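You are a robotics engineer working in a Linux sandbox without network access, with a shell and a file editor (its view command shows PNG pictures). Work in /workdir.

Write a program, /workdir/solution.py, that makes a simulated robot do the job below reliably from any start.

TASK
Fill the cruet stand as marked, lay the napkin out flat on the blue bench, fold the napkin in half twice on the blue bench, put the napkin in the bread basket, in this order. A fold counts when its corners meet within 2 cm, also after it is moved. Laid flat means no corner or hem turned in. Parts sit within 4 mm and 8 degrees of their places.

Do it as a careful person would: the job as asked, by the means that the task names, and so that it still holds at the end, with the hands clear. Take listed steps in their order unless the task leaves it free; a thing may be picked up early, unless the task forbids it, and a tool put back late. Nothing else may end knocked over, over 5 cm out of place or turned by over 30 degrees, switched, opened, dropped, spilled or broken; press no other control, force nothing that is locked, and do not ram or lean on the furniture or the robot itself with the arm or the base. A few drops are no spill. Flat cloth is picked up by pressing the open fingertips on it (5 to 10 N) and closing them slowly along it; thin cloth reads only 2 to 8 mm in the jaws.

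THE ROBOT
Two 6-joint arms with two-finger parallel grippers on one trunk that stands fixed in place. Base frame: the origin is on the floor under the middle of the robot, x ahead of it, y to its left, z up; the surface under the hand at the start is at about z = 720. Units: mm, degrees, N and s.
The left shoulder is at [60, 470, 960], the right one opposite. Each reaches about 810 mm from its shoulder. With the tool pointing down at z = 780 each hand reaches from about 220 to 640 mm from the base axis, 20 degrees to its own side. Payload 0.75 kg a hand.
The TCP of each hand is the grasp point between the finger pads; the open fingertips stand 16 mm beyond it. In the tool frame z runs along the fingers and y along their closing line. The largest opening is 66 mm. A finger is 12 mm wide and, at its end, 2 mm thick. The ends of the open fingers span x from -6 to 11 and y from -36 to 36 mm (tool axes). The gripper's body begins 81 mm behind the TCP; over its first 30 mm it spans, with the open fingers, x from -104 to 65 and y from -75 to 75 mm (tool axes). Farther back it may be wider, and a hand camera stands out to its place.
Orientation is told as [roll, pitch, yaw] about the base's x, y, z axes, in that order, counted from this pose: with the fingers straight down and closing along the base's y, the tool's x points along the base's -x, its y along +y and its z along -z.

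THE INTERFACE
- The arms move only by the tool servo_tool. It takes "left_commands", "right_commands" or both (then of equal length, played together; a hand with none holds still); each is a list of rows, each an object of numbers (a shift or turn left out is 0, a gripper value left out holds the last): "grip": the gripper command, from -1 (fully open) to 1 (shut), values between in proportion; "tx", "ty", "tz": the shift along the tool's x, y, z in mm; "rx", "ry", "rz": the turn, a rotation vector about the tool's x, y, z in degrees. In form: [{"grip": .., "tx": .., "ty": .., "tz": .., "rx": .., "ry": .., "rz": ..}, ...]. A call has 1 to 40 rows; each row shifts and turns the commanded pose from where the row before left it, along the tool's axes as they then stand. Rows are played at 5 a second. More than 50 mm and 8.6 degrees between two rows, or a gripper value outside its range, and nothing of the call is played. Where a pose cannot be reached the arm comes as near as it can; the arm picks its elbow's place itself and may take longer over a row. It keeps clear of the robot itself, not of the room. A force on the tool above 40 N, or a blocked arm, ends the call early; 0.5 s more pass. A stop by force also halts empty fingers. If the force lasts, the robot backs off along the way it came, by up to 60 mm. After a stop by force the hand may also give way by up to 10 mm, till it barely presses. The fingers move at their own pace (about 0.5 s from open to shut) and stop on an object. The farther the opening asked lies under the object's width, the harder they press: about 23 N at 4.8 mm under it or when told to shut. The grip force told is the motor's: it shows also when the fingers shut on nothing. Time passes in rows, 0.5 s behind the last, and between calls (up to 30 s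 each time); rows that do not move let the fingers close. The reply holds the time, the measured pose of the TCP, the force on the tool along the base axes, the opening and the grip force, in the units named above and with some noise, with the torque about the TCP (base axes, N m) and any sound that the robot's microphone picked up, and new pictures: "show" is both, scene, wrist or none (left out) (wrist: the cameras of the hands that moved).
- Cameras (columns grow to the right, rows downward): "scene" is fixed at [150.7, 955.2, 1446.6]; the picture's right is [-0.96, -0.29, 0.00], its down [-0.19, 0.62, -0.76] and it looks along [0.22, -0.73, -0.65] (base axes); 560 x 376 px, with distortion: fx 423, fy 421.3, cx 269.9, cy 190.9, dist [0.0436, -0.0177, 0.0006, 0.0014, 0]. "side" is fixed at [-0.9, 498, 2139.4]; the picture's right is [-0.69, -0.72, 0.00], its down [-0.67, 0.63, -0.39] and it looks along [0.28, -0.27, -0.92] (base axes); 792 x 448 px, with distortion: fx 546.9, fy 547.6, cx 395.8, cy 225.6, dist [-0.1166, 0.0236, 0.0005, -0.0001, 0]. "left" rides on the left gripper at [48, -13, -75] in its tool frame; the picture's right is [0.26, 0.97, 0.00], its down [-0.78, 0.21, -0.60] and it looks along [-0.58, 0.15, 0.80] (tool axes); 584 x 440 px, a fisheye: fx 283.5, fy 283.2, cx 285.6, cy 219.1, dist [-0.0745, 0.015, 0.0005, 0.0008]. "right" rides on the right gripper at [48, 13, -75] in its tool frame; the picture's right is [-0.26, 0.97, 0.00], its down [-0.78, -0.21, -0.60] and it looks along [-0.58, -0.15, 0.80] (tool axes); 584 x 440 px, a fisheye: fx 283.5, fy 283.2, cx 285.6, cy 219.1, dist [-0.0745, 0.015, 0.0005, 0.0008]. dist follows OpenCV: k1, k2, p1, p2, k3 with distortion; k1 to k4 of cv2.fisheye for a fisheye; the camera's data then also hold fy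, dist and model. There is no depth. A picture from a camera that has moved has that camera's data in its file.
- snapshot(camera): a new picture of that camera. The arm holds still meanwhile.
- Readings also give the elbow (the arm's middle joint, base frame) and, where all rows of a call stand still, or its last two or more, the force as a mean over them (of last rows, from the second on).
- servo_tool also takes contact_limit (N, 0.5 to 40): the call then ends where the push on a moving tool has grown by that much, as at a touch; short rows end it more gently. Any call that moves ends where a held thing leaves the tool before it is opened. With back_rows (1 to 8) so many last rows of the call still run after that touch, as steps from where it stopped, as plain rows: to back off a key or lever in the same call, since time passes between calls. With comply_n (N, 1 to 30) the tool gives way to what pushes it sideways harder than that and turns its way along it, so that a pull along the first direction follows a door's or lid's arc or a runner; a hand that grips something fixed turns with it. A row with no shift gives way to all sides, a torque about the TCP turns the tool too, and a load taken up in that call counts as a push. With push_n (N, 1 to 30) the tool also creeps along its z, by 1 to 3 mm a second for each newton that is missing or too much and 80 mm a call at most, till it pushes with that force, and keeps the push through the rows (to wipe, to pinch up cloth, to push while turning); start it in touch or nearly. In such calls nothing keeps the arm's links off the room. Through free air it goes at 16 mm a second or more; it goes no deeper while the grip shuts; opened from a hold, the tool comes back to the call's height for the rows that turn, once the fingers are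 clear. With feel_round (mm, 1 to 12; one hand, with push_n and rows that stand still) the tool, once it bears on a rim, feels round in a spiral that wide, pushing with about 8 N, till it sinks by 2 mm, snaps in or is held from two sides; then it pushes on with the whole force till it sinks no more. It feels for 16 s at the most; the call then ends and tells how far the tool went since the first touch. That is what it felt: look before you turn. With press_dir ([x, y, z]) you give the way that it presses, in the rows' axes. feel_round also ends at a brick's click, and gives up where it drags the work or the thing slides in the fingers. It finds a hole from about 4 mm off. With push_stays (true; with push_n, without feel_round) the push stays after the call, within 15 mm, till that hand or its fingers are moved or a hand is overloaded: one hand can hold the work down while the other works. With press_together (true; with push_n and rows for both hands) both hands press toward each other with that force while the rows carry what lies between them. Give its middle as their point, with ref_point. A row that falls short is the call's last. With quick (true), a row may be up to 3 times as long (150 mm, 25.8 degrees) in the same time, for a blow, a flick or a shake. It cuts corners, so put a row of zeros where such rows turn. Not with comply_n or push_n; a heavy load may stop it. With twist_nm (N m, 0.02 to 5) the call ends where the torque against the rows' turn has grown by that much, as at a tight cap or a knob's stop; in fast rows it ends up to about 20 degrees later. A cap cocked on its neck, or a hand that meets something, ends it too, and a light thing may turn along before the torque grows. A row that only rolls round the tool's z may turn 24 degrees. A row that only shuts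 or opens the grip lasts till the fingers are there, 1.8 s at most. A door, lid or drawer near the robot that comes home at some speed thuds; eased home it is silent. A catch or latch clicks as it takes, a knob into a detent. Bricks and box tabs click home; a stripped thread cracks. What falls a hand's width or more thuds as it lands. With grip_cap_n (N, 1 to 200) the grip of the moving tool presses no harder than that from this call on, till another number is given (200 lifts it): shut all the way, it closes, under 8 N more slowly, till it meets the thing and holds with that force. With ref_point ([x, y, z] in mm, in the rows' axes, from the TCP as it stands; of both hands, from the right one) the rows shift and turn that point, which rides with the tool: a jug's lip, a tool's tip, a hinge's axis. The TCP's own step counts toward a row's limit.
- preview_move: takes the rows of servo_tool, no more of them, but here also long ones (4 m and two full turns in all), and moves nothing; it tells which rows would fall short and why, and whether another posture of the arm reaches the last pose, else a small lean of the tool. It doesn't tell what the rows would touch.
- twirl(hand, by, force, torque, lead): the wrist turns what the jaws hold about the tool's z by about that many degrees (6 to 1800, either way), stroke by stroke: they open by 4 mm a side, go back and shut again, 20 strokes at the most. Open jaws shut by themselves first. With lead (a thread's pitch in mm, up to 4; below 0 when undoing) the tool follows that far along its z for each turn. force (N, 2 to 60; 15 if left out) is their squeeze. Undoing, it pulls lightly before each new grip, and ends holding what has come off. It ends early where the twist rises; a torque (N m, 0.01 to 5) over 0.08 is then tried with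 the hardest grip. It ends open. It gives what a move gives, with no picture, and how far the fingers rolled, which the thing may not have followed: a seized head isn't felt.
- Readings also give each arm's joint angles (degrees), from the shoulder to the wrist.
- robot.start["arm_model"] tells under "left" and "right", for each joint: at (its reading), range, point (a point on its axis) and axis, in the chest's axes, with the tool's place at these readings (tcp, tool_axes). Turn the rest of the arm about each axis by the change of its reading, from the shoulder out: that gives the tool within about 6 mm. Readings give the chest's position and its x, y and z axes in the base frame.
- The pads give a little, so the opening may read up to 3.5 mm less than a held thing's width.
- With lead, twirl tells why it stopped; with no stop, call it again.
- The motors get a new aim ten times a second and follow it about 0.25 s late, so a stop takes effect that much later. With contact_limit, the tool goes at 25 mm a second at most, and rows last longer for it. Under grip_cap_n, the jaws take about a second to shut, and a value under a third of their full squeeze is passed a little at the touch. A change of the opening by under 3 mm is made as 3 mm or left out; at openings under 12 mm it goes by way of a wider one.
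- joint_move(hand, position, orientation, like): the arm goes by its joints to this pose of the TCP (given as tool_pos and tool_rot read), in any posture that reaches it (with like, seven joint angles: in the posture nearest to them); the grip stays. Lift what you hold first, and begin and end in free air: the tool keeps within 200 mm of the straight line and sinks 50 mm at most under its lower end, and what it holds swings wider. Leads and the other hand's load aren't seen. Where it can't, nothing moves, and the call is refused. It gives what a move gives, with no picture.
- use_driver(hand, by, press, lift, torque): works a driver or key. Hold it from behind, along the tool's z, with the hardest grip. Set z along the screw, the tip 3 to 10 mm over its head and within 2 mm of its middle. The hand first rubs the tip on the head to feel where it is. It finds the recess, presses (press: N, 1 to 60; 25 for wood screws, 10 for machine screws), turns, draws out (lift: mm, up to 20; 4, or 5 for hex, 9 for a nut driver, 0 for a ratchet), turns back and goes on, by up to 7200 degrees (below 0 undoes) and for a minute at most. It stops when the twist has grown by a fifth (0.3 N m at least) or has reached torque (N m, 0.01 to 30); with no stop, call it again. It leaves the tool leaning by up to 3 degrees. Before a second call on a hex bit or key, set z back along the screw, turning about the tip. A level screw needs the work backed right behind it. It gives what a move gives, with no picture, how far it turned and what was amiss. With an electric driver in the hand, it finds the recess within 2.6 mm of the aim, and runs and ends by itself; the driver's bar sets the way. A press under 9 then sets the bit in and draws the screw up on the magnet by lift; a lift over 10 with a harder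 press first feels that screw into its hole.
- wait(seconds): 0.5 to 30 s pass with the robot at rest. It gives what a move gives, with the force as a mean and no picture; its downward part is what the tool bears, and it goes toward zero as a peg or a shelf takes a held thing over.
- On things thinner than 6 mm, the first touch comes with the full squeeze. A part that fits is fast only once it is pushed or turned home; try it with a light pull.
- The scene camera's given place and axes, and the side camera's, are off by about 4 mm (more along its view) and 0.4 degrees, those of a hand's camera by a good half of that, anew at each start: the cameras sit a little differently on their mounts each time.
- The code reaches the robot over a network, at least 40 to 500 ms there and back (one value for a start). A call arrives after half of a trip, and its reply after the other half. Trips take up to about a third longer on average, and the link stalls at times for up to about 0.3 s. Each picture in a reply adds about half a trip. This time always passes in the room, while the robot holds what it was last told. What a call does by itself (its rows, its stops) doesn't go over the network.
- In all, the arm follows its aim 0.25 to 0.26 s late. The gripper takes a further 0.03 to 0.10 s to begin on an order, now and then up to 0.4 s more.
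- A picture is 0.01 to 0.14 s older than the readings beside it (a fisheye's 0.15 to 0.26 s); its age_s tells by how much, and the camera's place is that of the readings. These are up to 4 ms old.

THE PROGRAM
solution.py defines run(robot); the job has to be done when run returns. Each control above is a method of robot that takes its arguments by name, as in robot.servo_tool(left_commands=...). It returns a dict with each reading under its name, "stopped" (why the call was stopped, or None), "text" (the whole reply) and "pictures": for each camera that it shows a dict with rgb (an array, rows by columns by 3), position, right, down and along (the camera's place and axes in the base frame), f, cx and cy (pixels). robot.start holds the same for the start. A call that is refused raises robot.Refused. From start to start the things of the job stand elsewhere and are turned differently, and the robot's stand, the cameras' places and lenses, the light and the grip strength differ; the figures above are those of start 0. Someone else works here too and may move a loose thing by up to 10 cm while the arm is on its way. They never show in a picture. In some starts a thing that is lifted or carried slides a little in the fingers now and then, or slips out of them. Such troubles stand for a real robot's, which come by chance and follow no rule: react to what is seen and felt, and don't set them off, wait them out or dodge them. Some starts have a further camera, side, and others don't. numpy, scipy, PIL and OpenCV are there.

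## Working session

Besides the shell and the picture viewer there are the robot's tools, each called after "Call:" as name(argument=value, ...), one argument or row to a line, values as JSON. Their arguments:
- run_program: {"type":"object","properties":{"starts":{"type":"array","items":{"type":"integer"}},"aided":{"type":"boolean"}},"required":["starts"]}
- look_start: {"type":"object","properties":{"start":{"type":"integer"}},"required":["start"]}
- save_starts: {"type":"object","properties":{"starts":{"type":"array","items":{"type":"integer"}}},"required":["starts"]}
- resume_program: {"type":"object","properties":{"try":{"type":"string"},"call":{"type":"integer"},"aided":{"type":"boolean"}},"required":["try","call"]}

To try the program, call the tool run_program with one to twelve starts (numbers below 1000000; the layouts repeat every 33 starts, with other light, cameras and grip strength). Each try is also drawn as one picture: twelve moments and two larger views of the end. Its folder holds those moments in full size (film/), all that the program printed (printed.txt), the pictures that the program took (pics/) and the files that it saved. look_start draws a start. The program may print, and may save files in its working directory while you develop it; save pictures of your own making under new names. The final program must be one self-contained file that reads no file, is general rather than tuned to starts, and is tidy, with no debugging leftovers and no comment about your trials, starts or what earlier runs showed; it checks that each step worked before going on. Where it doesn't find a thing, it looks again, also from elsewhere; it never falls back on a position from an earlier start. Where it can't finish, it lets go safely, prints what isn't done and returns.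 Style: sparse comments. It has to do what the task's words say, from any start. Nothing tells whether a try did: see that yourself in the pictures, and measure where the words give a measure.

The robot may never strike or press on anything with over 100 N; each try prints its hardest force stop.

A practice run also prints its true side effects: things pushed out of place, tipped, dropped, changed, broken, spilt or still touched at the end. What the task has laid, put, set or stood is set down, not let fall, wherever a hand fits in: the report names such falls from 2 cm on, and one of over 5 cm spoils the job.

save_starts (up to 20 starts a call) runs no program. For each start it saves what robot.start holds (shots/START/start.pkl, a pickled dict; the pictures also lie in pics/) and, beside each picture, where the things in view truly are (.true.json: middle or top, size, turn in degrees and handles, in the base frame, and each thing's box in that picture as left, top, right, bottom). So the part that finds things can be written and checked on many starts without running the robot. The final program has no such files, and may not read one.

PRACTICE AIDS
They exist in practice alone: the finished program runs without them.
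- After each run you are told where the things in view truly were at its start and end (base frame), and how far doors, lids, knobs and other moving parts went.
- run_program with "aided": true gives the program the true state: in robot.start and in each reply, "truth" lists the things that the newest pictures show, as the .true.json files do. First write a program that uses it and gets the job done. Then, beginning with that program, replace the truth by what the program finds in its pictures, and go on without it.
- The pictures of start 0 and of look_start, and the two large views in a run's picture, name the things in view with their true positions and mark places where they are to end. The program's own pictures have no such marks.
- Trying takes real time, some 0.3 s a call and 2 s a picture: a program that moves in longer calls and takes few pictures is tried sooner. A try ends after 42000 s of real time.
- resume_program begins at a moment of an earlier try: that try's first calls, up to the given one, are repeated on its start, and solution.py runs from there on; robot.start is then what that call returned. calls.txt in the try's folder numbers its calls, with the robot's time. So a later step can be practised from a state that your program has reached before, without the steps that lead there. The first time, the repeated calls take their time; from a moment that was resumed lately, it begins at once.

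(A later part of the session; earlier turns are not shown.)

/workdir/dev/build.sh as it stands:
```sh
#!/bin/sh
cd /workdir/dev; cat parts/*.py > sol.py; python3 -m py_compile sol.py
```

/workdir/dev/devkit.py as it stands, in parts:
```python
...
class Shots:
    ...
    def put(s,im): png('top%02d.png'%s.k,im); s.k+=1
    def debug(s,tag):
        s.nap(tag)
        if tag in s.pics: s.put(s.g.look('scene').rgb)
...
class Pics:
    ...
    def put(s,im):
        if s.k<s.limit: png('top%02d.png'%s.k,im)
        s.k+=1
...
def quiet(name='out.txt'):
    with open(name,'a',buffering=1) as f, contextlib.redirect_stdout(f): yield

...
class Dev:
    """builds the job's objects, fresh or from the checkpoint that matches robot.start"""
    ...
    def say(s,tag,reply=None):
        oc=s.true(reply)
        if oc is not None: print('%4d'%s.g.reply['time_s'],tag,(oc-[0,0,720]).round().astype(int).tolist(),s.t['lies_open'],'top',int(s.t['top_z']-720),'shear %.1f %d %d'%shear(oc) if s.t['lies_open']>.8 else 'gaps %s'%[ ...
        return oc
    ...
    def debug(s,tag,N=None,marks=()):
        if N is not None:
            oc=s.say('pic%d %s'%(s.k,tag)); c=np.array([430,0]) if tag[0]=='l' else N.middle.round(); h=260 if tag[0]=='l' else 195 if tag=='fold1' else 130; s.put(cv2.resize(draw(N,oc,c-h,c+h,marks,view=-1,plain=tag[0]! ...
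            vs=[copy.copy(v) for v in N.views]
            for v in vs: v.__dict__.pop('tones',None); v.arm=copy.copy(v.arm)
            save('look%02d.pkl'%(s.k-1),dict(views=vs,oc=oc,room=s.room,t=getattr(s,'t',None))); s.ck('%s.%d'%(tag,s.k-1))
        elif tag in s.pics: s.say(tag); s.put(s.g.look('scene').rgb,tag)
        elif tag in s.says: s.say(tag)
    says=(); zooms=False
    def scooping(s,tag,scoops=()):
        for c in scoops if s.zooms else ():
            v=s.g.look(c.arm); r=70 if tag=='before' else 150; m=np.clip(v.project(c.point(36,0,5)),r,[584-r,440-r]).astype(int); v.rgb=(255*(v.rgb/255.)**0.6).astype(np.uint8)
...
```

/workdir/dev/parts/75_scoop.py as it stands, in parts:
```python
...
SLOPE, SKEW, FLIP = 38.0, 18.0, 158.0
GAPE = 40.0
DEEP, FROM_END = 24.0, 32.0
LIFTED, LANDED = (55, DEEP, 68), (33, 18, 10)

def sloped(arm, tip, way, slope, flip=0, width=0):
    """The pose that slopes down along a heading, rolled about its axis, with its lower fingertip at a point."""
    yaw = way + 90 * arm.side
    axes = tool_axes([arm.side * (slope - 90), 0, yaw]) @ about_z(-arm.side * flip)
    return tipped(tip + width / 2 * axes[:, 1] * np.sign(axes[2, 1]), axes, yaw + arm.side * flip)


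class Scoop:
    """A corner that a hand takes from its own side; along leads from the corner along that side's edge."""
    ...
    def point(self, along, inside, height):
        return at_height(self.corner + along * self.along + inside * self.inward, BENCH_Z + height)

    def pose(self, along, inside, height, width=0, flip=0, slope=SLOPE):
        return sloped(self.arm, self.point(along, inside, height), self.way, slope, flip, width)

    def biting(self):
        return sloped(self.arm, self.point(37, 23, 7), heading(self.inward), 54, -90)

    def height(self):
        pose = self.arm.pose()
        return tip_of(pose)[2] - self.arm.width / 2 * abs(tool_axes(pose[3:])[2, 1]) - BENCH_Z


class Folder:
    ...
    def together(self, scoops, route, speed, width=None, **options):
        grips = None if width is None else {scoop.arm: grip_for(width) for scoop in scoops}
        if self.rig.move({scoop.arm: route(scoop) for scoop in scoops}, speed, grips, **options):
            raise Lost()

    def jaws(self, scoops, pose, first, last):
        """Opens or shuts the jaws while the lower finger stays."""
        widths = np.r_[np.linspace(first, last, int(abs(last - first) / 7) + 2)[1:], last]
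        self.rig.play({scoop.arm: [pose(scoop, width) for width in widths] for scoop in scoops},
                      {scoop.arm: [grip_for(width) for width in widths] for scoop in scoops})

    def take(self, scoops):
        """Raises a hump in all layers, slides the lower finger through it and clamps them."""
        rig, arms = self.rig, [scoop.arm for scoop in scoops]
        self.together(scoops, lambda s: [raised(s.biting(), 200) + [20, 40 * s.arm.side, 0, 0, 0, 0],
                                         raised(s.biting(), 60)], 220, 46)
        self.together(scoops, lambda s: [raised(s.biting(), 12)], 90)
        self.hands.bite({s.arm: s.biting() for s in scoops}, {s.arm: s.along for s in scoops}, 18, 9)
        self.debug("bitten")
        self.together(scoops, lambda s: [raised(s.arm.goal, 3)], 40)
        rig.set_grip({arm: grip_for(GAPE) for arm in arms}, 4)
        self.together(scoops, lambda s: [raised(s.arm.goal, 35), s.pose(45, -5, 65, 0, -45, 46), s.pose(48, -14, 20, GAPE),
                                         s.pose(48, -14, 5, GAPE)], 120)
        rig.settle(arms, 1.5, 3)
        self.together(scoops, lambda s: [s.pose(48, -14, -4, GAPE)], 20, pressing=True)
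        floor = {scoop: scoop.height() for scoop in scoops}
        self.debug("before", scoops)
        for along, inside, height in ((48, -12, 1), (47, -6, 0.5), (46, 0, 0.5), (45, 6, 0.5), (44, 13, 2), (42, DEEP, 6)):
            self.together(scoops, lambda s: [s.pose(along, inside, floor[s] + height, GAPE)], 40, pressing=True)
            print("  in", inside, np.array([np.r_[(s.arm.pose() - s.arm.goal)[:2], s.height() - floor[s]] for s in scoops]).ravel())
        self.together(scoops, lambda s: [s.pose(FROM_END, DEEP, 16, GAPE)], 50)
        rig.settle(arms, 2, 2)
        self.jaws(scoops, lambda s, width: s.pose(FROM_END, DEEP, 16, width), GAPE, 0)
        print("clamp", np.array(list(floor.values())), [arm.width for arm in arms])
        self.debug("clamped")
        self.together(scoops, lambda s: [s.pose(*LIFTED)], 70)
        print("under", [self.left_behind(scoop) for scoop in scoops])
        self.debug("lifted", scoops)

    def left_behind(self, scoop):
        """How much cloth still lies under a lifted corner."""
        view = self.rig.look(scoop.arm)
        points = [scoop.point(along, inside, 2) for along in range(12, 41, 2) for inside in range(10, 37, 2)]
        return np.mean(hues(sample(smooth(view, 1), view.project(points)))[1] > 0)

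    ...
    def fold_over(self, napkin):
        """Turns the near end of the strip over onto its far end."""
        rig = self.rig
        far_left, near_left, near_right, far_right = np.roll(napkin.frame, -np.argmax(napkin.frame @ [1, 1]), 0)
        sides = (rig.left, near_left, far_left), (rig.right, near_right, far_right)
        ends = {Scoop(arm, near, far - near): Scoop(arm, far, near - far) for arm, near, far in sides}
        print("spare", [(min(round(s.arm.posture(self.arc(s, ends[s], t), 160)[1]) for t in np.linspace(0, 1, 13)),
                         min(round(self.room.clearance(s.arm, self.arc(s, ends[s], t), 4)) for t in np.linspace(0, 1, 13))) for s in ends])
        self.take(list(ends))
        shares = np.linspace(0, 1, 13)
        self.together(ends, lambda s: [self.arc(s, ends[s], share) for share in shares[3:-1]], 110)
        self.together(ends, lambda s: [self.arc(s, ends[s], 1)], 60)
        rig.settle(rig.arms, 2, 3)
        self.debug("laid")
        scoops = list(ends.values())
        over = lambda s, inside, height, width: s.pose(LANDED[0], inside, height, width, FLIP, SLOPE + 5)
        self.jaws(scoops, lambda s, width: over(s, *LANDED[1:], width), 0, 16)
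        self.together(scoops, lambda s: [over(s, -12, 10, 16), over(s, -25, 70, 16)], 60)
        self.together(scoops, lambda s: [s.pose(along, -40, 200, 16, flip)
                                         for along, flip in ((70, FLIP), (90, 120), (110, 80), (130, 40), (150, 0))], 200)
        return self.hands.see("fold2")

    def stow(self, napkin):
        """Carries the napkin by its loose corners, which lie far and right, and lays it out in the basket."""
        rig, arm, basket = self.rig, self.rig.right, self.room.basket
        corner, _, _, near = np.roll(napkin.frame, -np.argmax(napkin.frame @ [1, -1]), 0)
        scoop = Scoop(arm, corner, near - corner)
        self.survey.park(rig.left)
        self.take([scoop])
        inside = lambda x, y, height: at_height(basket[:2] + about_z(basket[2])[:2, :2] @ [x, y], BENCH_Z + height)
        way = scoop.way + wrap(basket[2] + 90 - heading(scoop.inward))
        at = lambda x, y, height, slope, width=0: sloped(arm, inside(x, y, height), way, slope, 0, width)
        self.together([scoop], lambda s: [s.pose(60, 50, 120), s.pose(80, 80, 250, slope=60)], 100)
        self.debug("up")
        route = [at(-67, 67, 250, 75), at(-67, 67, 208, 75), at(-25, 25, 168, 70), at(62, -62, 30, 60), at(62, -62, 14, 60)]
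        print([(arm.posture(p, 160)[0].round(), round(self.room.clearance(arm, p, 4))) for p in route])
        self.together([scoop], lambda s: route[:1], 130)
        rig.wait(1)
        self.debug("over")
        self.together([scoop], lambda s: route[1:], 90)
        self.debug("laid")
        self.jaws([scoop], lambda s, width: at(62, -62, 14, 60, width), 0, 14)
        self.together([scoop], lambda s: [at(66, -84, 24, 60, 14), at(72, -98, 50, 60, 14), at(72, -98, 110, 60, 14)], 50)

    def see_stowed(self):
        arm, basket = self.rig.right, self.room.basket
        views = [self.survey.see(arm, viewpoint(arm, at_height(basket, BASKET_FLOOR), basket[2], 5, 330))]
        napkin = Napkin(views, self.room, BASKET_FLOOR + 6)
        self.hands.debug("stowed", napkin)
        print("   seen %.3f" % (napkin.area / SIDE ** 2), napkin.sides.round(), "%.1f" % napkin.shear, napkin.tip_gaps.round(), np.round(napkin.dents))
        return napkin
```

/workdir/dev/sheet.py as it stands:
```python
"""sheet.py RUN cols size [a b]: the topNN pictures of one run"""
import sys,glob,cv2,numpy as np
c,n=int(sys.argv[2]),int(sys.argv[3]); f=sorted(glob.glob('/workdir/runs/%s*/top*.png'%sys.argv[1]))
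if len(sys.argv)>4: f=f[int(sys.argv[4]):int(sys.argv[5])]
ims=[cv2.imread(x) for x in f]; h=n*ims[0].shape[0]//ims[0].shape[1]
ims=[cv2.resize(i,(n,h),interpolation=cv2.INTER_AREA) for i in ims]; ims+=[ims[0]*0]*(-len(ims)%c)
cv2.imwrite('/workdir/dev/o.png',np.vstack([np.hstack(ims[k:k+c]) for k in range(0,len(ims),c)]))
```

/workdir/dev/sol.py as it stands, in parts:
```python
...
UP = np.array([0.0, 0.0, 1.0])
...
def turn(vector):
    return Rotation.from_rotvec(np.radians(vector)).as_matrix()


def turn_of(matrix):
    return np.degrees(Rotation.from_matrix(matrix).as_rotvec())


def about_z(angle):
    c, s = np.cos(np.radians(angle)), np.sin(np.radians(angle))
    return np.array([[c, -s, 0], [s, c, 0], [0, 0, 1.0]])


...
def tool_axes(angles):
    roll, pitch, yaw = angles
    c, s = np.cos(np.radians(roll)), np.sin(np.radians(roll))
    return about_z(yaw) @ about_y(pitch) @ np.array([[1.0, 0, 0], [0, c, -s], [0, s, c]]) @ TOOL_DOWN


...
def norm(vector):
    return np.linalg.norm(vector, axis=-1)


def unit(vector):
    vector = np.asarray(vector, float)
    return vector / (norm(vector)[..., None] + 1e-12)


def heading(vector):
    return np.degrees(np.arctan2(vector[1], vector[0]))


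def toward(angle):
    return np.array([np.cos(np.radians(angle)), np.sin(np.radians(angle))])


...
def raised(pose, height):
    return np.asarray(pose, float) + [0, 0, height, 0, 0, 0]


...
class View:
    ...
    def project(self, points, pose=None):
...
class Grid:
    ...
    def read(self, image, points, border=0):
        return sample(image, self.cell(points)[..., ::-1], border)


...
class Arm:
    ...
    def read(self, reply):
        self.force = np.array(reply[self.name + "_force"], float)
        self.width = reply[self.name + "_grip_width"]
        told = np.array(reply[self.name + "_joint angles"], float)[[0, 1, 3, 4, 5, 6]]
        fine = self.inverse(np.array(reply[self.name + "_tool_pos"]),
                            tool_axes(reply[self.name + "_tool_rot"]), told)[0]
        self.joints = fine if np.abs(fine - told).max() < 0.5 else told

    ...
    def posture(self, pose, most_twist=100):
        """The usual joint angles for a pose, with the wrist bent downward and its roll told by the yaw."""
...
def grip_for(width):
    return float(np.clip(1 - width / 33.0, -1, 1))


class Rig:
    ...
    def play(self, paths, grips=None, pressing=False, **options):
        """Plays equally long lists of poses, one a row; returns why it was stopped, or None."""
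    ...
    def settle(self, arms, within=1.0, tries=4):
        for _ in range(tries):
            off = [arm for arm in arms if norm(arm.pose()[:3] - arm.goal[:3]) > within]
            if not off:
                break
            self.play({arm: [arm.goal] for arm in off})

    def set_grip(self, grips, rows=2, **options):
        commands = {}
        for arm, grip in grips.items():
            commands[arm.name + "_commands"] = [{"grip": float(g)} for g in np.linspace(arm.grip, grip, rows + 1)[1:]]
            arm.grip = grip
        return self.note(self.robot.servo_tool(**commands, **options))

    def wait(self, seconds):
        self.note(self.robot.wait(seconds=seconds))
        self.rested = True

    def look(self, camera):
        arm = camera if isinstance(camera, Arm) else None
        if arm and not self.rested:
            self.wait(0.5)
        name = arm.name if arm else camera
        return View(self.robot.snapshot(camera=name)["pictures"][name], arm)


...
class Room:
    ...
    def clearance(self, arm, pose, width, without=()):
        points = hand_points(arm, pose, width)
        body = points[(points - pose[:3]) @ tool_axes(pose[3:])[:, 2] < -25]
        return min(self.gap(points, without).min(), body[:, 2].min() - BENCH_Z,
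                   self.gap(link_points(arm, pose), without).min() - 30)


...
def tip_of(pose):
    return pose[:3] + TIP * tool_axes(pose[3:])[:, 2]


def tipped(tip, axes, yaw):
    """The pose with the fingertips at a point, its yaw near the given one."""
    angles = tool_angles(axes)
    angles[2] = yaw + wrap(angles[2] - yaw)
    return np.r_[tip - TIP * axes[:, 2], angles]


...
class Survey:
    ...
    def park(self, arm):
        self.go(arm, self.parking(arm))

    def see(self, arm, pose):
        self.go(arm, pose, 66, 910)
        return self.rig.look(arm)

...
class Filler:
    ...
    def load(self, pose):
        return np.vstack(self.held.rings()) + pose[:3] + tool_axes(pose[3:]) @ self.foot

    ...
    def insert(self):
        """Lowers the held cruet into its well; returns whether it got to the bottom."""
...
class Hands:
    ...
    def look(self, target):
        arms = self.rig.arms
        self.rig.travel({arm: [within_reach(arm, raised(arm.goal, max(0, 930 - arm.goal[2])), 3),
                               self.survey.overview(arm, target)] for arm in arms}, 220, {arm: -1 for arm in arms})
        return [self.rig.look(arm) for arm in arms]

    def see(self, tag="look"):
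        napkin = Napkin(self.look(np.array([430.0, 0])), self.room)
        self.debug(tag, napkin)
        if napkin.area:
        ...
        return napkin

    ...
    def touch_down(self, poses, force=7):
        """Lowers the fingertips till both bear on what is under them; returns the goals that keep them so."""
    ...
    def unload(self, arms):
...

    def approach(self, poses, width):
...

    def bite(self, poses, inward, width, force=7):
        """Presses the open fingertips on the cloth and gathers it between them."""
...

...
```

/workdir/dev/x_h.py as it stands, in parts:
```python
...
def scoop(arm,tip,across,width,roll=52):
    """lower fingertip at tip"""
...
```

View /workdir/dev/o.png

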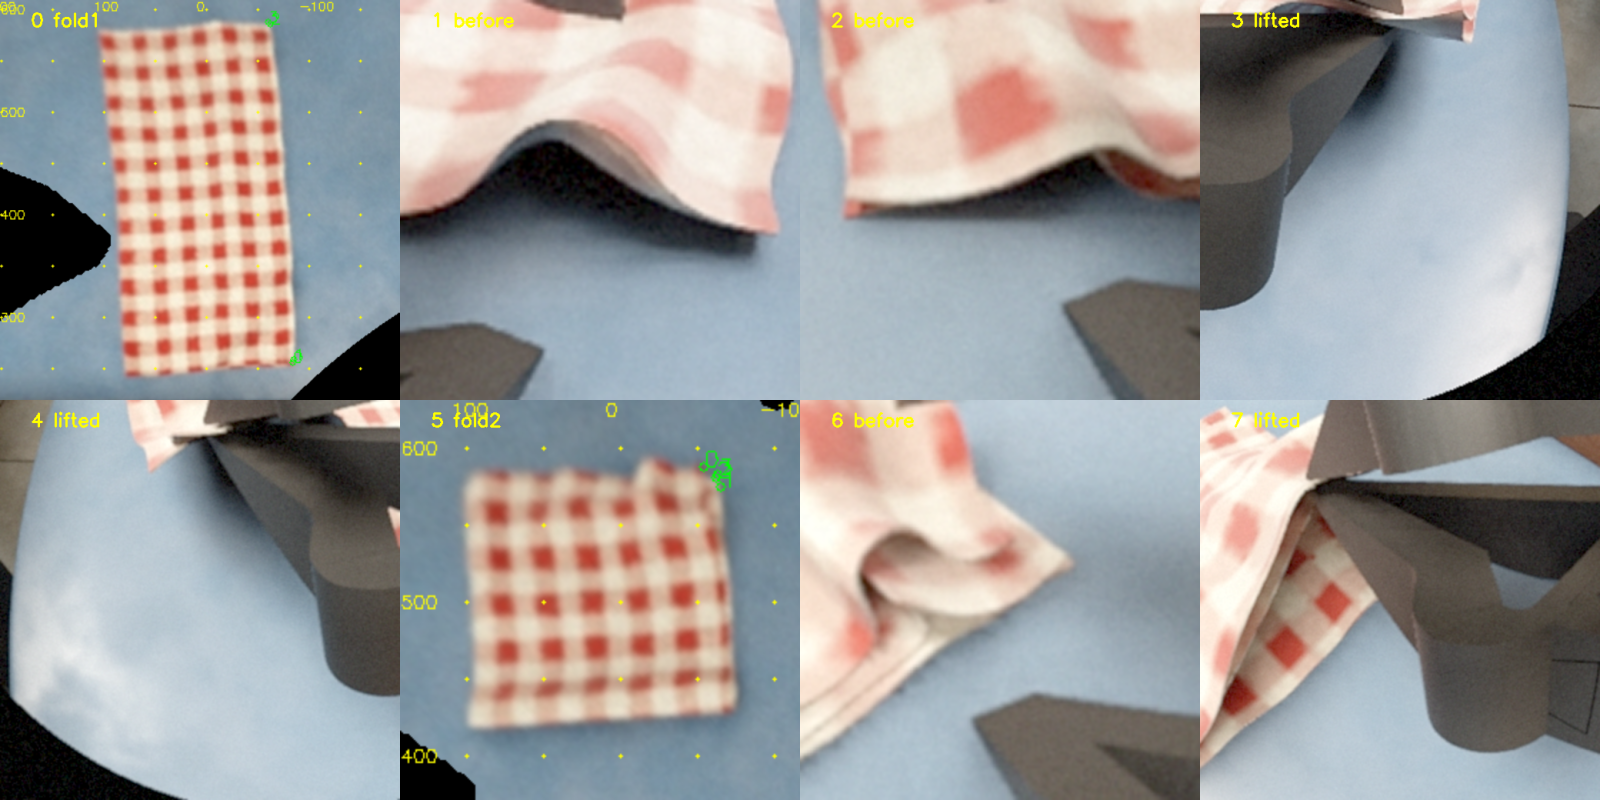

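```bash
cd /workdir/dev; python3 - <<'E'
import re
s=open('parts/75_scoop.py').read()
s=s.replace('''    def height(self):''','''    def shoving(self, width, drop=2.5):
        """The pose with one fingertip on the cloth and the other on the bench, toward the cloth's end."""
        level = sloped(self.arm, self.point(0, 0, 0), heading(self.inward), 54, -90)
        axes = turn(np.degrees(drop / width) * np.cross(np.r_[self.along, 0], UP)) @ tool_axes(level[3:])
        return tipped(self.point(SHOVED - width / 2, 25, 4 + drop / 2), axes, level[5])

    def height(self):''')
s=s.replace("LIFTED, LANDED =","SHOVED = 52.0\nLIFTED, LANDED =")
old=s[s.index('    def take(self, scoops):'):s.index('    def left_behind')]
new='''    def hump(self, scoops):
        """Raises a hump in two layers by friction."""
        self.together(scoops, lambda s: [raised(s.biting(), 200) + [20, 40 * s.arm.side, 0, 0, 0, 0],
                                         raised(s.biting(), 60)], 220, 46)
        self.together(scoops, lambda s: [raised(s.biting(), 12)], 90)
        self.hands.bite({s.arm: s.biting() for s in scoops}, {s.arm: s.along for s in scoops}, 18, 9)
        self.debug("bitten")
        self.together(scoops, lambda s: [raised(s.arm.goal, 3)], 40)
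        self.rig.set_grip({s.arm: grip_for(GAPE) for s in scoops}, 4)

    def shove(self, scoop, first=62, last=22):
        """Raises a hump in all layers by pushing their ends along the bench."""
        rig, arm, start = self.rig, scoop.arm, scoop.shoving(first)
        print("spare", arm.posture(start)[1], self.room.clearance(arm, start, first))
        self.hands.approach({arm: start}, first)
        rig.settle([arm], 1.5, 3)
        offset = self.hands.touch_down({arm: start}, 9)[arm] - start
        print("down", arm.pose() - start, offset)
        self.debug("down")
        widths = np.r_[np.linspace(first, last, 11)[1:], last, last]
        rig.play({arm: [scoop.shoving(width) + offset for width in widths]}, {arm: [grip_for(width) for width in widths]}, pressing=True)
        print("shut", arm.pose() - scoop.shoving(last), arm.width)
        self.debug("bitten")
        self.hands.unload([arm])
        self.together([scoop], lambda s: [raised(s.arm.goal, 3)], 40)
        rig.set_grip({arm: grip_for(GAPE)}, 4)

    def take(self, scoops, tunnel=48, grasp=FROM_END):
        """Slides the lower finger through a hump and clamps the layers."""
        rig, arms = self.rig, [scoop.arm for scoop in scoops]
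        self.together(scoops, lambda s: [raised(s.arm.goal, 35), s.pose(tunnel, -5, 65, 0, -45, 46), s.pose(tunnel, -14, 20, GAPE),
                                         s.pose(tunnel, -14, 5, GAPE)], 120)
        rig.settle(arms, 1.5, 3)
        self.together(scoops, lambda s: [s.pose(tunnel, -14, -4, GAPE)], 20, pressing=True)
        floor = {scoop: scoop.height() for scoop in scoops}
        self.debug("before", scoops)
        for back, inside, height in ((0, -12, 1), (1, -6, 0.5), (2, 0, 0.5), (3, 6, 0.5), (4, 13, 2), (6, DEEP, 6)):
            self.together(scoops, lambda s: [s.pose(tunnel - back, inside, floor[s] + height, GAPE)], 40, pressing=True)
            print("  in", inside, np.array([np.r_[(s.arm.pose() - s.arm.goal)[:2], s.height() - floor[s]] for s in scoops]).ravel())
        self.together(scoops, lambda s: [s.pose(grasp, DEEP, 16, GAPE)], 50)
        rig.settle(arms, 2, 2)
        self.jaws(scoops, lambda s, width: s.pose(grasp, DEEP, 16, width), GAPE, 0)
        print("clamp", np.array(list(floor.values())), [arm.width for arm in arms])
        self.debug("clamped")
        self.together(scoops, lambda s: [s.pose(*LIFTED)], 70)
        print("under", [self.left_behind(scoop) for scoop in scoops])
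        self.debug("lifted", scoops)

'''
s=s.replace(old,new)
s=s.replace("        self.take(list(ends))","        self.hump(list(ends))\n        self.take(list(ends))")
s=s.replace("        self.take([scoop])","        self.shove(scoop)\n        self.take([scoop], 36, 26)")
open('parts/75_scoop.py','w').write(s)
E
./build.sh; cat > ../solution.py <<'E'
import sys; sys.path.insert(0,'/workdir/dev')
from devkit import *
def run(robot):
    D=Dev(robot); g,S,M,F,H,K=D.g,D.S,D.M,D.F,D.H,D.K
    D.says=('down','bitten','before','clamped','laid','up','over'); D.zooms=True
    with quiet(): N=H.see('fold2')
    K.stow(N); K.see_stowed()
E
python3 - <<'E'
import sys; sys.path.insert(0,'/workdir/dev')
from devkit import *
d=pickle.load(open('/workdir/runs/080_start8/ck_1485.8_fold2.5.pkl','rb')); arm=d['arms'][1]
s=Scoop(arm,np.array([583,-65.]),np.array([-1,-0.05]))
for w in (62,22):
    p=s.shoving(w); ax=tool_axes(p[3:]); print(p,arm.posture(p)[1],d['room'].clearance(arm,p,w),[tip_of(p)+k*w/2*ax[:,1] for k in (1,-1)],ax[:,0])
E
```

```text
[561.8 -50.4 738.2   2.9 -36.   91.2] -7.44097860375399 29.056185485352444 [array([529.8, -42.6, 726.5]), array([591.7, -39.5, 724. ])] [ 0.  -0.8 -0.6]
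[542.7 -51.4 738.1   8.  -35.7  88.2] -3.782898958295931 27.673886262858446 [array([529.9, -42.6, 726.5]), array([551.7, -41.5, 724. ])] [-0.  -0.8 -0.6]
```

```bash
cd /workdir/dev; python3 - <<'E'
s=open('parts/75_scoop.py').read()
old=s[s.index('    def shoving'):s.index('    def height')]
new='''    def shoving(self, width, drop=2.5, slope=54):
        """The pose with one fingertip on the cloth and the other on the bench, toward the cloth's end."""
        level = sloped(self.arm, self.point(0, 0, 0), self.way, slope, -90)
        push = np.r_[toward(self.way - 90 * self.arm.side), 0]
        axes = turn(np.degrees(drop / width) * np.cross(push, UP)) @ tool_axes(level[3:])
        return tipped(self.point(SHOVED, 38, 4 + drop / 2) - width / 2 * push, axes, level[5])

'''
s=s.replace(old,new).replace("SHOVED = 52.0","SHOVED = 50.0")
open('parts/75_scoop.py','w').write(s)
E
./build.sh; python3 - <<'E'
import sys; sys.path.insert(0,'/workdir/dev')
from devkit import *
d=pickle.load(open('/workdir/runs/080_start8/ck_1485.8_fold2.5.pkl','rb')); arm=d['arms'][1]
s=Scoop(arm,np.array([583,-65.]),np.array([-1,-0.05]))
for sl in (66,60,54,48,42):
  for w in (62,22):
    p=s.shoving(w,slope=sl); ax=tool_axes(p[3:]); print(sl,p,round(arm.posture(p)[1],1),round(d['room'].clearance(arm,p,w)),[tip_of(p)+k*w/2*ax[:,1] for k in (1,-1)])
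E
```

```text
66 [560.  -44.1 739.9   2.5 -24.   73.8] -3.8 38 [array([531.2, -29.6, 726.5]), array([591. , -45.7, 724. ])]
66 [541.7 -39.1 739.8   7.1 -23.8  72. ] -1.9 37 [array([531.2, -29.6, 726.5]), array([552.3, -35.3, 724. ])]
60 [559.5 -45.5 739.1   2.7 -30.   73.5] 1.9 34 [array([531.2, -29.6, 726.5]), array([591. , -45.7, 724. ])]
60 [541.2 -40.5 739.    7.5 -29.8  71.1] 3.1 32 [array([531.2, -29.6, 726.5]), array([552.3, -35.3, 724. ])]
54 [559.1 -46.9 738.2   2.9 -36.   73.2] 4.7 29 [array([531.2, -29.6, 726.5]), array([591. , -45.7, 724. ])]
54 [540.7 -41.9 738.1   8.  -35.7  70.2] 5.8 28 [array([531.2, -29.6, 726.5]), array([552.3, -35.3, 724. ])]
48 [558.8 -48.1 737.1   3.1 -42.   72.8] 6.1 24 [array([531.2, -29.6, 726.5]), array([591. , -45.7, 724. ])]
48 [540.3 -43.1 737.1   8.7 -41.7  69. ] 7.3 23 [array([531.2, -29.6, 726.5]), array([552.3, -35.3, 724. ])]
42 [558.4 -49.2 735.9   3.5 -47.9  72.3] 6.5 13 [array([531.2, -29.6, 726.5]), array([591. , -45.7, 724. ])]
42 [539.8 -44.2 735.9   9.7 -47.6  67.7] 7.7 13 [array([531.2, -29.6, 726.5]), array([552.3, -35.3, 724. ])]
```

```bash
cd /workdir/dev; sed -i 's/self.point(SHOVED, 38, 4 + drop/self.point(SHOVED, 46, 6.5 + drop/; s/drop=2.5, slope=54/drop=2.5, slope=52/' parts/75_scoop.py; ./build.sh
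```

```text
(no output)
```

Call:
resume_program(
  try="080_start8",
  call=1011,
  aided=true,
)

```text
start 8: the program ran to its end; ended at 1554 s after 56 calls; force stops 0; side effects: cs basket was pushed out of place; picture: runs/081_start8/film.png
truly, at the start (base frame, mm): cruet stand middle [321.0, 403.0, 798.0], turned -84.0 degrees; oil flask middle [387.0, 566.0, 783.0], turned 9.0 degrees; vinegar flask middle [448.0, 458.0, 783.0], turned -168.0 degrees; salt shaker middle [500.0, 372.0, 752.0], turned 114.0 degrees; pepper shaker middle [546.0, 271.0, 752.0], turned 164.0 degrees; toothpick pot middle [487.0, 537.0, 753.0], turned 34.0 degrees; napkin middle [419.0, 93.0, 740.0], its own corners [[357.0, 101.0, 721.0], [449.0, 6.0, 721.0], [428.0, 176.0, 748.0], [354.0, 200.0, 721.0]], 20% lying open; blue bench top [490.0, 110.0, 720.0], turned -90.0 degrees; bread basket top [405.0, -210.0, 726.0], turned -90.0 degrees; bread basket middle [405.0, -210.0, 735.0], turned -90.0 degrees
truly, at the end (base frame, mm): cruet stand middle [320.0, 403.0, 798.0], turned -84.0 degrees; oil flask middle [343.0, 450.0, 791.0], turned -19.0 degrees; vinegar flask middle [351.0, 364.0, 791.0], turned -156.0 degrees; salt shaker middle [276.0, 455.0, 760.0], turned 82.0 degrees; pepper shaker middle [290.0, 345.0, 760.0], turned -162.0 degrees; toothpick pot middle [283.0, 399.0, 761.0], turned 58.0 degrees; napkin middle [414.0, -373.0, 737.0], its own corners [[494.0, -454.0, 730.0], [492.0, -456.0, 727.0], [472.0, -455.0, 731.0], [477.0, -445.0, 727.0]], 19% lying open; blue bench top [490.0, 110.0, 720.0], turned -90.0 degrees; bread basket top [407.0, -373.0, 726.0], turned -90.0 degrees; bread basket middle [407.0, -373.0, 735.0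], turned -90.0 degrees
spare 3.44615795833397 29.929242256891484
down [-0.4 -1.5 -2.3 -0.   0.3  0.1] [ -6.1  -4.4 -16.9   1.3   1.5  -0.5]
1502 down [[587, -53, 5], [574, -65, 3], [581, -62, 3], [583, -63, 1]] 0.25 top 20 gaps [17, 10, 7, 11, 9, 2]
shut [ 2.3 -3.3 -1.8  0.9  0.4 -0.8] 21.2
1505 bitten [[556, -46, 0], [555, -60, 5], [556, -56, 3], [555, -55, 1]] 0.23 top 30 gaps [14, 10, 4, 9, 6, 2]
1519 before [[586, -53, 2], [583, -64, 1], [571, -63, 3], [572, -64, 1]] 0.25 top 21 gaps [11, 18, 12, 17, 10, 2]
  in -12 [ 1.9 -2.  -0.1]
  in -6 [ 0.4 -2.6  0. ]
  in 0 [ 1.5 -3.6  0.2]
  in 6 [ 1.9 -3.9  0.4]
  in 13 [ 1.2 -4.3  0.2]
  in 24.0 [-2.  -0.5  3.1]
clamp [0.4] [3.0]
1528 clamped [[586, -48, 25], [583, -62, 20], [567, -54, 21], [565, -48, 17]] 0.24 top 31 gaps [15, 20, 17, 22, 22, 7]
under [np.float64(0.8238095238095238)]
1534 up [[529, 9, 258], [523, -7, 258], [510, 3, 259], [507, 6, 253]] 0.11 top 267 gaps [17, 19, 16, 22, 21, 7]
[(array([ 22., -11., 118.,  14.,  65.,  32.]), 199), (array([ 22.,  -8., 123.,  15.,  57.,  30.]), 174), (array([ 10.,  -0., 124.,  25.,  50.,   9.]), 136), (array([-10.,  32., 112.,  49.,  43., -34.]), 20), (array([-10.,  35., 112.,  51.,  42., -37.]), 11)]
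1539 over [[373, -306, 258], [366, -321, 262], [353, -311, 261], [350, -309, 255]] 0.1 top 269 gaps [17, 20, 17, 23, 21, 7]
1544 laid [[501, -440, 25], [495, -452, 26], [481, -443, 26], [478, -440, 21]] 0.18 top 36 gaps [13, 20, 16, 23, 21, 7]
1552 pic3 stowed [[502, -452, 10], [500, -454, 7], [480, -453, 11], [485, -443, 7]] 0.19 top 36 gaps [4, 22, 20, 19, 18, 11]
   seen 0.189 [184. 204.  66. 170.] -19.6 [ 3. 25.  1.  4.] [12.  6.]
```

```bash
cd /workdir/dev; python3 sheet.py 081_start8 4 400
```

```text
(no output)
```

View /workdir/dev/o.png

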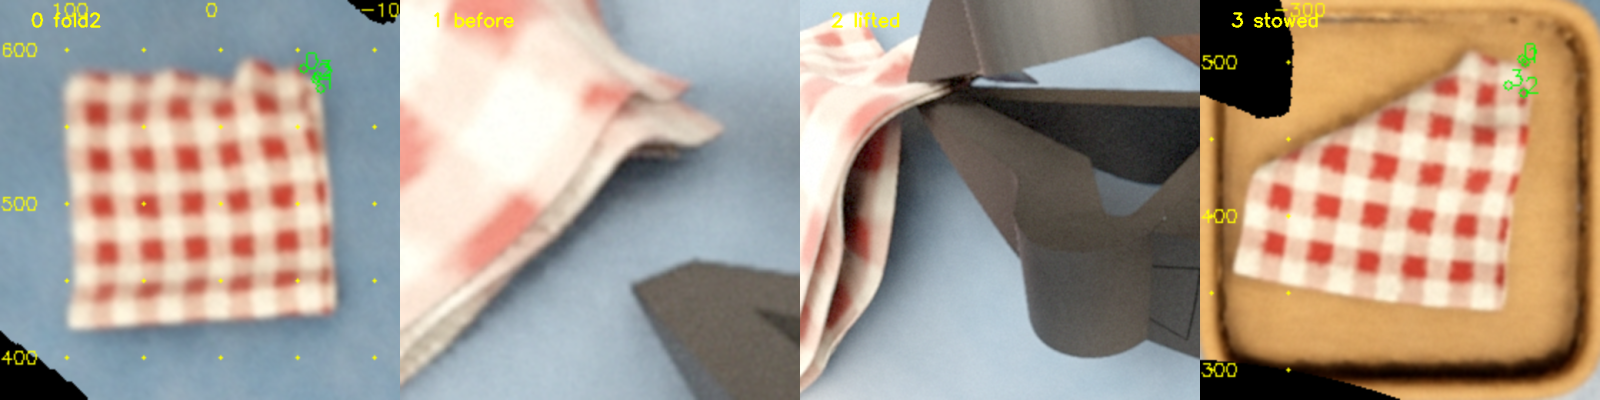

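```bash
cd /workdir/dev; python3 - <<'E'
s=open('parts/75_scoop.py').read()
old=s[s.index('    def stow(self'):s.index('    def see_stowed')]
new='''    def stow(self, napkin):
        """Carries the napkin by its loose corners, which lie far and right, and lays it out in the basket."""
        rig, arm, basket = self.rig, self.rig.right, self.room.basket
        corner, _, _, near = np.roll(napkin.frame, -np.argmax(napkin.frame @ [1, -1]), 0)
        scoop = Scoop(arm, corner, near - corner)
        self.survey.park(rig.left)
        self.shove(scoop)
        self.take([scoop], 36, HELD)
        axes = about_z(basket[2])[:2, :2]
        target = Scoop(arm, basket[:2] + axes @ [88, -88], axes @ [-1, 0])
        lift = [scoop.peeling(*step) for step in ((12, 45), (35, 80), (85, 130), (140, 185), (165, 250))]
        lay = [target.peeling(*step, slope=58) for step in ((212, 250), (212, 210), (178, 182), (85, 100), (40, 62), (12, 34), (0, 14))]
        for p in lift + lay:
            print(p, arm.posture(p, 160)[0].round(), round(arm.posture(p, 160)[1]), round(self.room.clearance(arm, p, 4)))
        self.together([scoop], lambda s: lift[:2], 70)
        self.debug("lifted", [scoop])
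        self.together([scoop], lambda s: lift[2:], 100)
        self.debug("up")
        self.together([scoop], lambda s: lay[:1], 130)
        rig.wait(1)
        self.debug("over")
        self.together([scoop], lambda s: lay[1:4], 80)
        self.debug("half")
        self.together([scoop], lambda s: lay[4:], 60)
        self.debug("laid")
        at = lambda inside, height, width: target.pose(HELD, inside, height, width, slope=58)
        self.jaws([scoop], lambda s, width: at(DEEP, 14, width), 0, 14)
        self.together([scoop], lambda s: [at(4, 22, 14), at(-10, 50, 14), at(-10, 110, 14)], 50)

'''
s=s.replace(old,new)
s=s.replace('''    def height(self):''','''    def peeling(self, back, height, slope=SLOPE):
        """The pose that holds the corner over a point of the diagonal; high up, the cloth hangs flat from it."""
        diagonal = np.r_[unit(self.along + self.inward), 0]
        low = self.pose(0, 0, 0, slope=slope)
        first, last = tool_axes(low[3:]), turn(90 * np.cross(UP, diagonal)) @ tool_axes(self.pose(0, 0, 0, slope=0)[3:])
        axes = turn(np.clip((height - 16) / 80, 0, 1) * turn_of(last @ first.T)) @ first
        return tipped(self.point(HELD, DEEP, height) + back * diagonal, axes, low[5] - 45 * self.arm.side)

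    def height(self):''')
s=s.replace("SHOVED = 50.0","SHOVED, HELD = 50.0, 26.0").replace("first=62, last=22","first=62, last=26")
s=s.replace('''        self.together(scoops, lambda s: [s.pose(*LIFTED)], 70)
        print("under", [self.left_behind(scoop) for scoop in scoops])
        self.debug("lifted", scoops)
''','')
s=s.replace('''        self.take(list(ends))
''','''        self.take(list(ends))
        self.together(ends, lambda s: [s.pose(*LIFTED)], 70)
        print("under", [self.left_behind(scoop) for scoop in ends])
        self.debug("lifted", ends)
''')
open('parts/75_scoop.py','w').write(s)
E
./build.sh; python3 - <<'E'
import sys; sys.path.insert(0,'/workdir/dev')
from devkit import *
d=pickle.load(open('/workdir/runs/080_start8/ck_1485.8_fold2.5.pkl','rb')); arm=d['arms'][1]; room=d['room']; basket=room.basket; print(basket)
scoop=Scoop(arm,np.array([583,-65.]),np.array([-1,-0.05]))
axes = about_z(basket[2])[:2, :2]
target = Scoop(arm, basket[:2] + axes @ [88, -88], axes @ [-1, 0])
lift = [scoop.peeling(*step) for step in ((0,16),(12, 45), (35, 80), (85, 130), (140, 185), (165, 250))]
lay = [target.peeling(*step, slope=58) for step in ((212, 250), (212, 210), (178, 182), (85, 100), (40, 62), (12, 34), (0, 14))]
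for p in lift + lay: print(p, tip_of(p), arm.posture(p, 160)[0].round(), round(arm.posture(p, 160)[1]), round(room.clearance(arm, p, 4)))
E
```

```text
[ 409.8 -372.3    0. ]
[552.5 -54.5 745.9  52.    0.  -15.1] [555.8 -42.3 736. ] [ 30.  60.  68.  78.  36. -19.] 10 11
[541.1 -45.4 774.9  46.1 -26.4  -4.3] [546.9 -34.3 765. ] [ 34.  52.  79.  89.  23. -54.] 11 40
[521.3 -29.4 808.4  24.3 -54.7  21.8] [529.9 -18.8 800. ] [  41.   46.   88.  147.   16. -140.] 4 71
[483.2   4.1 857.3   0.  -63.   47.9] [492.8  14.7 850. ] [  48.   40.   93. -177.   17.  175.] -17 110
[442.5  41.  912.3   0.  -63.   47.9] [452.   51.6 905. ] [  55.   34.   91. -139.   12.  140.] 0 165
[423.9  57.8 977.3   0.  -63.   47.9] [433.5  68.4 970. ] [ 58.  28.  87. -75.  11.  77.] -1 193
[ 311.8 -296.4  977.3    0.   -63.    45. ] [ 321.9 -286.4  970. ] [  21.  -31.  158.  110.   24. -126.] 12 122
[ 311.8 -296.4  937.3    0.   -63.    45. ] [ 321.9 -286.4  930. ] [  21.  -21.  162.  135.   32. -154.] 16 87
[ 335.8 -320.5  909.3    0.   -63.    45. ] [ 345.9 -310.4  902. ] [   9.   -9.  161.  131.   44. -160.] 15 80
[ 401.6 -386.2  827.3    0.   -63.    45. ] [ 411.7 -376.2  820. ] [ -11.   23.  148.  121.   60. -175.] 0 50
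[ 435.4 -416.4  793.    28.   -39.1    6.1] [ 443.5 -408.   782. ] [ -11.   24.  136.  104.   40. -126.] 28 41
[ 458.3 -435.7  767.    32.6  -15.5   -9.5] [ 463.3 -427.8  754. ] [-11.  29. 122.  71.  37. -71.] 25 25
[ 469.2 -444.3  747.6   32.     0.   -18. ] [ 471.8 -436.3  734. ] [-12.  35. 112.  53.  43. -40.] 31 9
```

```bash
cd /workdir/dev; python3 - <<'E'
s=open('parts/75_scoop.py').read()
old=s[s.index('    def peeling'):s.index('    def height')]
new='''    def peeling(self, back, height, slope=SLOPE, hanging=48):
        """The pose that holds the corner over a point of the diagonal; high up, the cloth hangs flat from it."""
        diagonal = unit(self.along + self.inward)
        low = self.pose(0, 0, 0, slope=slope)
        high = sloped(self.arm, UP, heading(self.inward - self.along), hanging, -90)
        first, last = tool_axes(low[3:]), tool_axes(high[3:])
        axes = turn(np.clip((height - 16) / 80, 0, 1) * turn_of(last @ first.T)) @ first
        return tipped(self.point(HELD, DEEP, height) + np.r_[back * diagonal, 0], axes, low[5] - 30 * self.arm.side)

'''
s=s.replace(old,new).replace("target.peeling(*step, slope=58)","target.peeling(*step, 58, 40)")
open('parts/75_scoop.py','w').write(s)
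E
./build.sh; python3 - <<'E'
import sys; sys.path.insert(0,'/workdir/dev')
from devkit import *
d=pickle.load(open('/workdir/runs/080_start8/ck_1485.8_fold2.5.pkl','rb')); arm=d['arms'][1]; room=d['room']; basket=room.basket; print(basket)
scoop=Scoop(arm,np.array([583,-65.]),np.array([-1,-0.05]))
axes = about_z(basket[2])[:2, :2]
target = Scoop(arm, basket[:2] + axes @ [88, -88], axes @ [-1, 0])
lift = [scoop.peeling(*step) for step in ((0,16),(12, 45), (35, 80), (85, 130), (140, 185), (165, 250))]
lay = [target.peeling(*step, 58,40) for step in ((212, 250), (212, 210), (178, 182), (85, 100), (40, 62), (12, 34), (0, 14))]
for p in lift + lay: print(p, tip_of(p), arm.posture(p, 160)[0].round(), round(arm.posture(p, 160)[1]), round(room.clearance(arm, p, 4)))
E
```

```text
[ 409.8 -372.3    0. ]
[552.5 -54.5 745.9  52.    0.  -15.1] [555.8 -42.3 736. ] [ 30.  60.  68.  78.  36. -19.] 10 11
[542.8 -44.8 776.3  40.9 -20.5   0.6] [546.9 -34.3 765. ] [ 34.  54.  71.  59.  30. -24.] 16 52
[523.8 -27.5 812.   16.2 -38.5  29.8] [529.9 -18.8 800. ] [ 40.  47.  75.  29.  21. -22.] 9 98
[485.6   6.8 861.9  -0.  -42.   47.9] [492.8  14.7 850. ] [48. 41. 77.  0. 22. -3.] 10 149
[444.8  43.7 916.9  -0.  -42.   47.9] [452.   51.6 905. ] [54. 37. 72. -8. 31.  9.] 19 180
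[426.3  60.4 981.9  -0.  -42.   47.9] [433.5  68.4 970. ] [57. 34. 65. -9. 42. 11.] 30 184
[ 313.2 -295.   980.3    0.   -50.    45. ] [ 321.9 -286.4  970. ] [ 24. -31. 149.  49.  22. -63.] 10 144
[ 313.2 -295.   940.3    0.   -50.    45. ] [ 321.9 -286.4  930. ] [ 24. -25. 154.  81.  17. -97.] 5 107
[ 337.3 -319.1  912.3    0.   -50.    45. ] [ 345.9 -310.4  902. ] [  14.  -16.  154.  101.   25. -125.] 13 99
[ 403.  -384.8  830.3    0.   -50.    45. ] [ 411.7 -376.2  820. ] [  -6.   13.  145.  112.   41. -158.] 17 74
[ 436.9 -415.7  794.4   23.6  -32.4   10.3] [ 443.5 -408.   782. ] [  -8.   21.  132.   87.   34. -107.] 22 45
[ 459.1 -435.5  767.4   30.8  -13.1   -8. ] [ 463.3 -427.8  754. ] [-10.  29. 120.  63.  38. -63.] 26 25
[ 469.2 -444.3  747.6   32.     0.   -18. ] [ 471.8 -436.3  734. ] [-12.  35. 112.  53.  43. -40.] 31 9
```

```bash
cd /workdir/dev; python3 - <<'E'
s=open('parts/75_scoop.py').read()
s=s.replace('''        for p in lift + lay:
            print(p, arm.posture(p, 160)[0].round(), round(arm.posture(p, 160)[1]), round(self.room.clearance(arm, p, 4)))
''','').replace('''            print("  in", inside, np.array([np.r_[(s.arm.pose() - s.arm.goal)[:2], s.height() - floor[s]] for s in scoops]).ravel())
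''','')
open('parts/75_scoop.py','w').write(s)
s=open('devkit.py').read()
s=s.replace('''        elif tag in s.pics: s.say(tag); s.put(s.g.look('scene').rgb,tag)''','''        elif tag in s.pics:
            s.say(tag); p=tip_of(s.g.right.pose()); p[2]=(p[2]+720)/2
            for c in s.g.fixed:
                v=s.g.look(c); r=int(200*v.focal[0]/norm(p-v.position)); m=np.clip(v.project(p),r,np.array(v.rgb.shape[1::-1])-r).astype(int)
                s.put(cv2.resize(v.rgb[m[1]-r:m[1]+r,m[0]-r:m[0]+r],(520,520),interpolation=cv2.INTER_CUBIC),tag)''')
open('devkit.py','w').write(s)
E
./build.sh; sed -i "s/D.zooms=True/D.zooms=True; D.pics=('up','half')/" ../solution.py
```

```text
(no output)
```

Call:
resume_program(
  try="080_start8",
  call=1011,
  aided=true,
)

```text
start 8: the program ran to its end; ended at 1558 s after 57 calls; force stops 0; side effects: cs basket was pushed out of place; picture: runs/082_start8/film.png
truly, at the start (base frame, mm): cruet stand middle [321.0, 403.0, 798.0], turned -84.0 degrees; oil flask middle [387.0, 566.0, 783.0], turned 9.0 degrees; vinegar flask middle [448.0, 458.0, 783.0], turned -168.0 degrees; salt shaker middle [500.0, 372.0, 752.0], turned 114.0 degrees; pepper shaker middle [546.0, 271.0, 752.0], turned 164.0 degrees; toothpick pot middle [487.0, 537.0, 753.0], turned 34.0 degrees; napkin middle [419.0, 93.0, 740.0], its own corners [[357.0, 101.0, 721.0], [449.0, 6.0, 721.0], [428.0, 176.0, 748.0], [354.0, 200.0, 721.0]], 20% lying open; blue bench top [490.0, 110.0, 720.0], turned -90.0 degrees; bread basket top [405.0, -210.0, 726.0], turned -90.0 degrees; bread basket middle [405.0, -210.0, 735.0], turned -90.0 degrees
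truly, at the end (base frame, mm): cruet stand middle [320.0, 403.0, 798.0], turned -84.0 degrees; oil flask middle [343.0, 450.0, 791.0], turned -19.0 degrees; vinegar flask middle [351.0, 364.0, 791.0], turned -156.0 degrees; salt shaker middle [276.0, 455.0, 760.0], turned 82.0 degrees; pepper shaker middle [290.0, 345.0, 760.0], turned -162.0 degrees; toothpick pot middle [283.0, 399.0, 761.0], turned 58.0 degrees; napkin middle [408.0, -354.0, 736.0], its own corners [[501.0, -434.0, 730.0], [483.0, -445.0, 729.0], [496.0, -437.0, 727.0], [466.0, -243.0, 738.0]], 25% lying open; blue bench top [490.0, 110.0, 720.0], turned -90.0 degrees; bread basket top [407.0, -373.0, 726.0], turned -90.0 degrees; bread basket middle [407.0, -373.0, 735.0], turned -90.0 degrees
spare 3.4896081656645492 29.929242256891484
down [ 0.5 -1.2 -2.   0.1  0.2 -0.3] [ -6.1  -4.4 -16.9   1.2   1.5  -0.5]
1501 down [[588, -53, 4], [575, -65, 3], [581, -62, 3], [584, -63, 1]] 0.25 top 20 gaps [17, 11, 6, 11, 9, 3]
shut [ 1.1 -1.4 -1.9 -0.1  0.3 -0.3] 24.6
1504 bitten [[559, -45, 1], [561, -58, 6], [560, -56, 5], [559, -54, 2]] 0.23 top 30 gaps [14, 11, 2, 9, 5, 3]
1518 before [[587, -51, 1], [576, -63, 4], [576, -61, 3], [579, -61, 1]] 0.25 top 22 gaps [16, 14, 2, 12, 4, 3]
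clamp [0.5] [2.8]
1528 clamped [[595, -42, 15], [579, -48, 15], [588, -43, 7], [589, -44, 1]] 0.25 top 24 gaps [17, 10, 13, 15, 17, 6]
1535 up [[453, 86, 266], [445, 73, 261], [454, 65, 258], [515, -36, 1]] 0.13 top 266 gaps [16, 22, 12]
1541 over [[344, -270, 268], [333, -280, 262], [345, -285, 258], [451, -239, 19]] 0.12 top 268 gaps [16, 18, 13]
1544 half [[428, -357, 120], [419, -367, 113], [429, -361, 113], [454, -244, 18]] 0.21 top 120 gaps [15, 8, 11]
1548 laid [[509, -432, 13], [492, -440, 17], [500, -438, 7], [472, -242, 19]] 0.24 top 51 gaps [19, 12, 12]
1556 pic3 stowed [[509, -432, 10], [491, -443, 9], [504, -435, 7], [472, -242, 18]] 0.25 top 49 gaps [21, 6, 15]
   seen 0.259 [111. 250. 169. 184.] 1.2 [17. 11. 26. 26.] [26. 21.]
```

```bash
cd /workdir/dev; python3 sheet.py 082_start8 4 400 1 9
```

```text
(no output)
```

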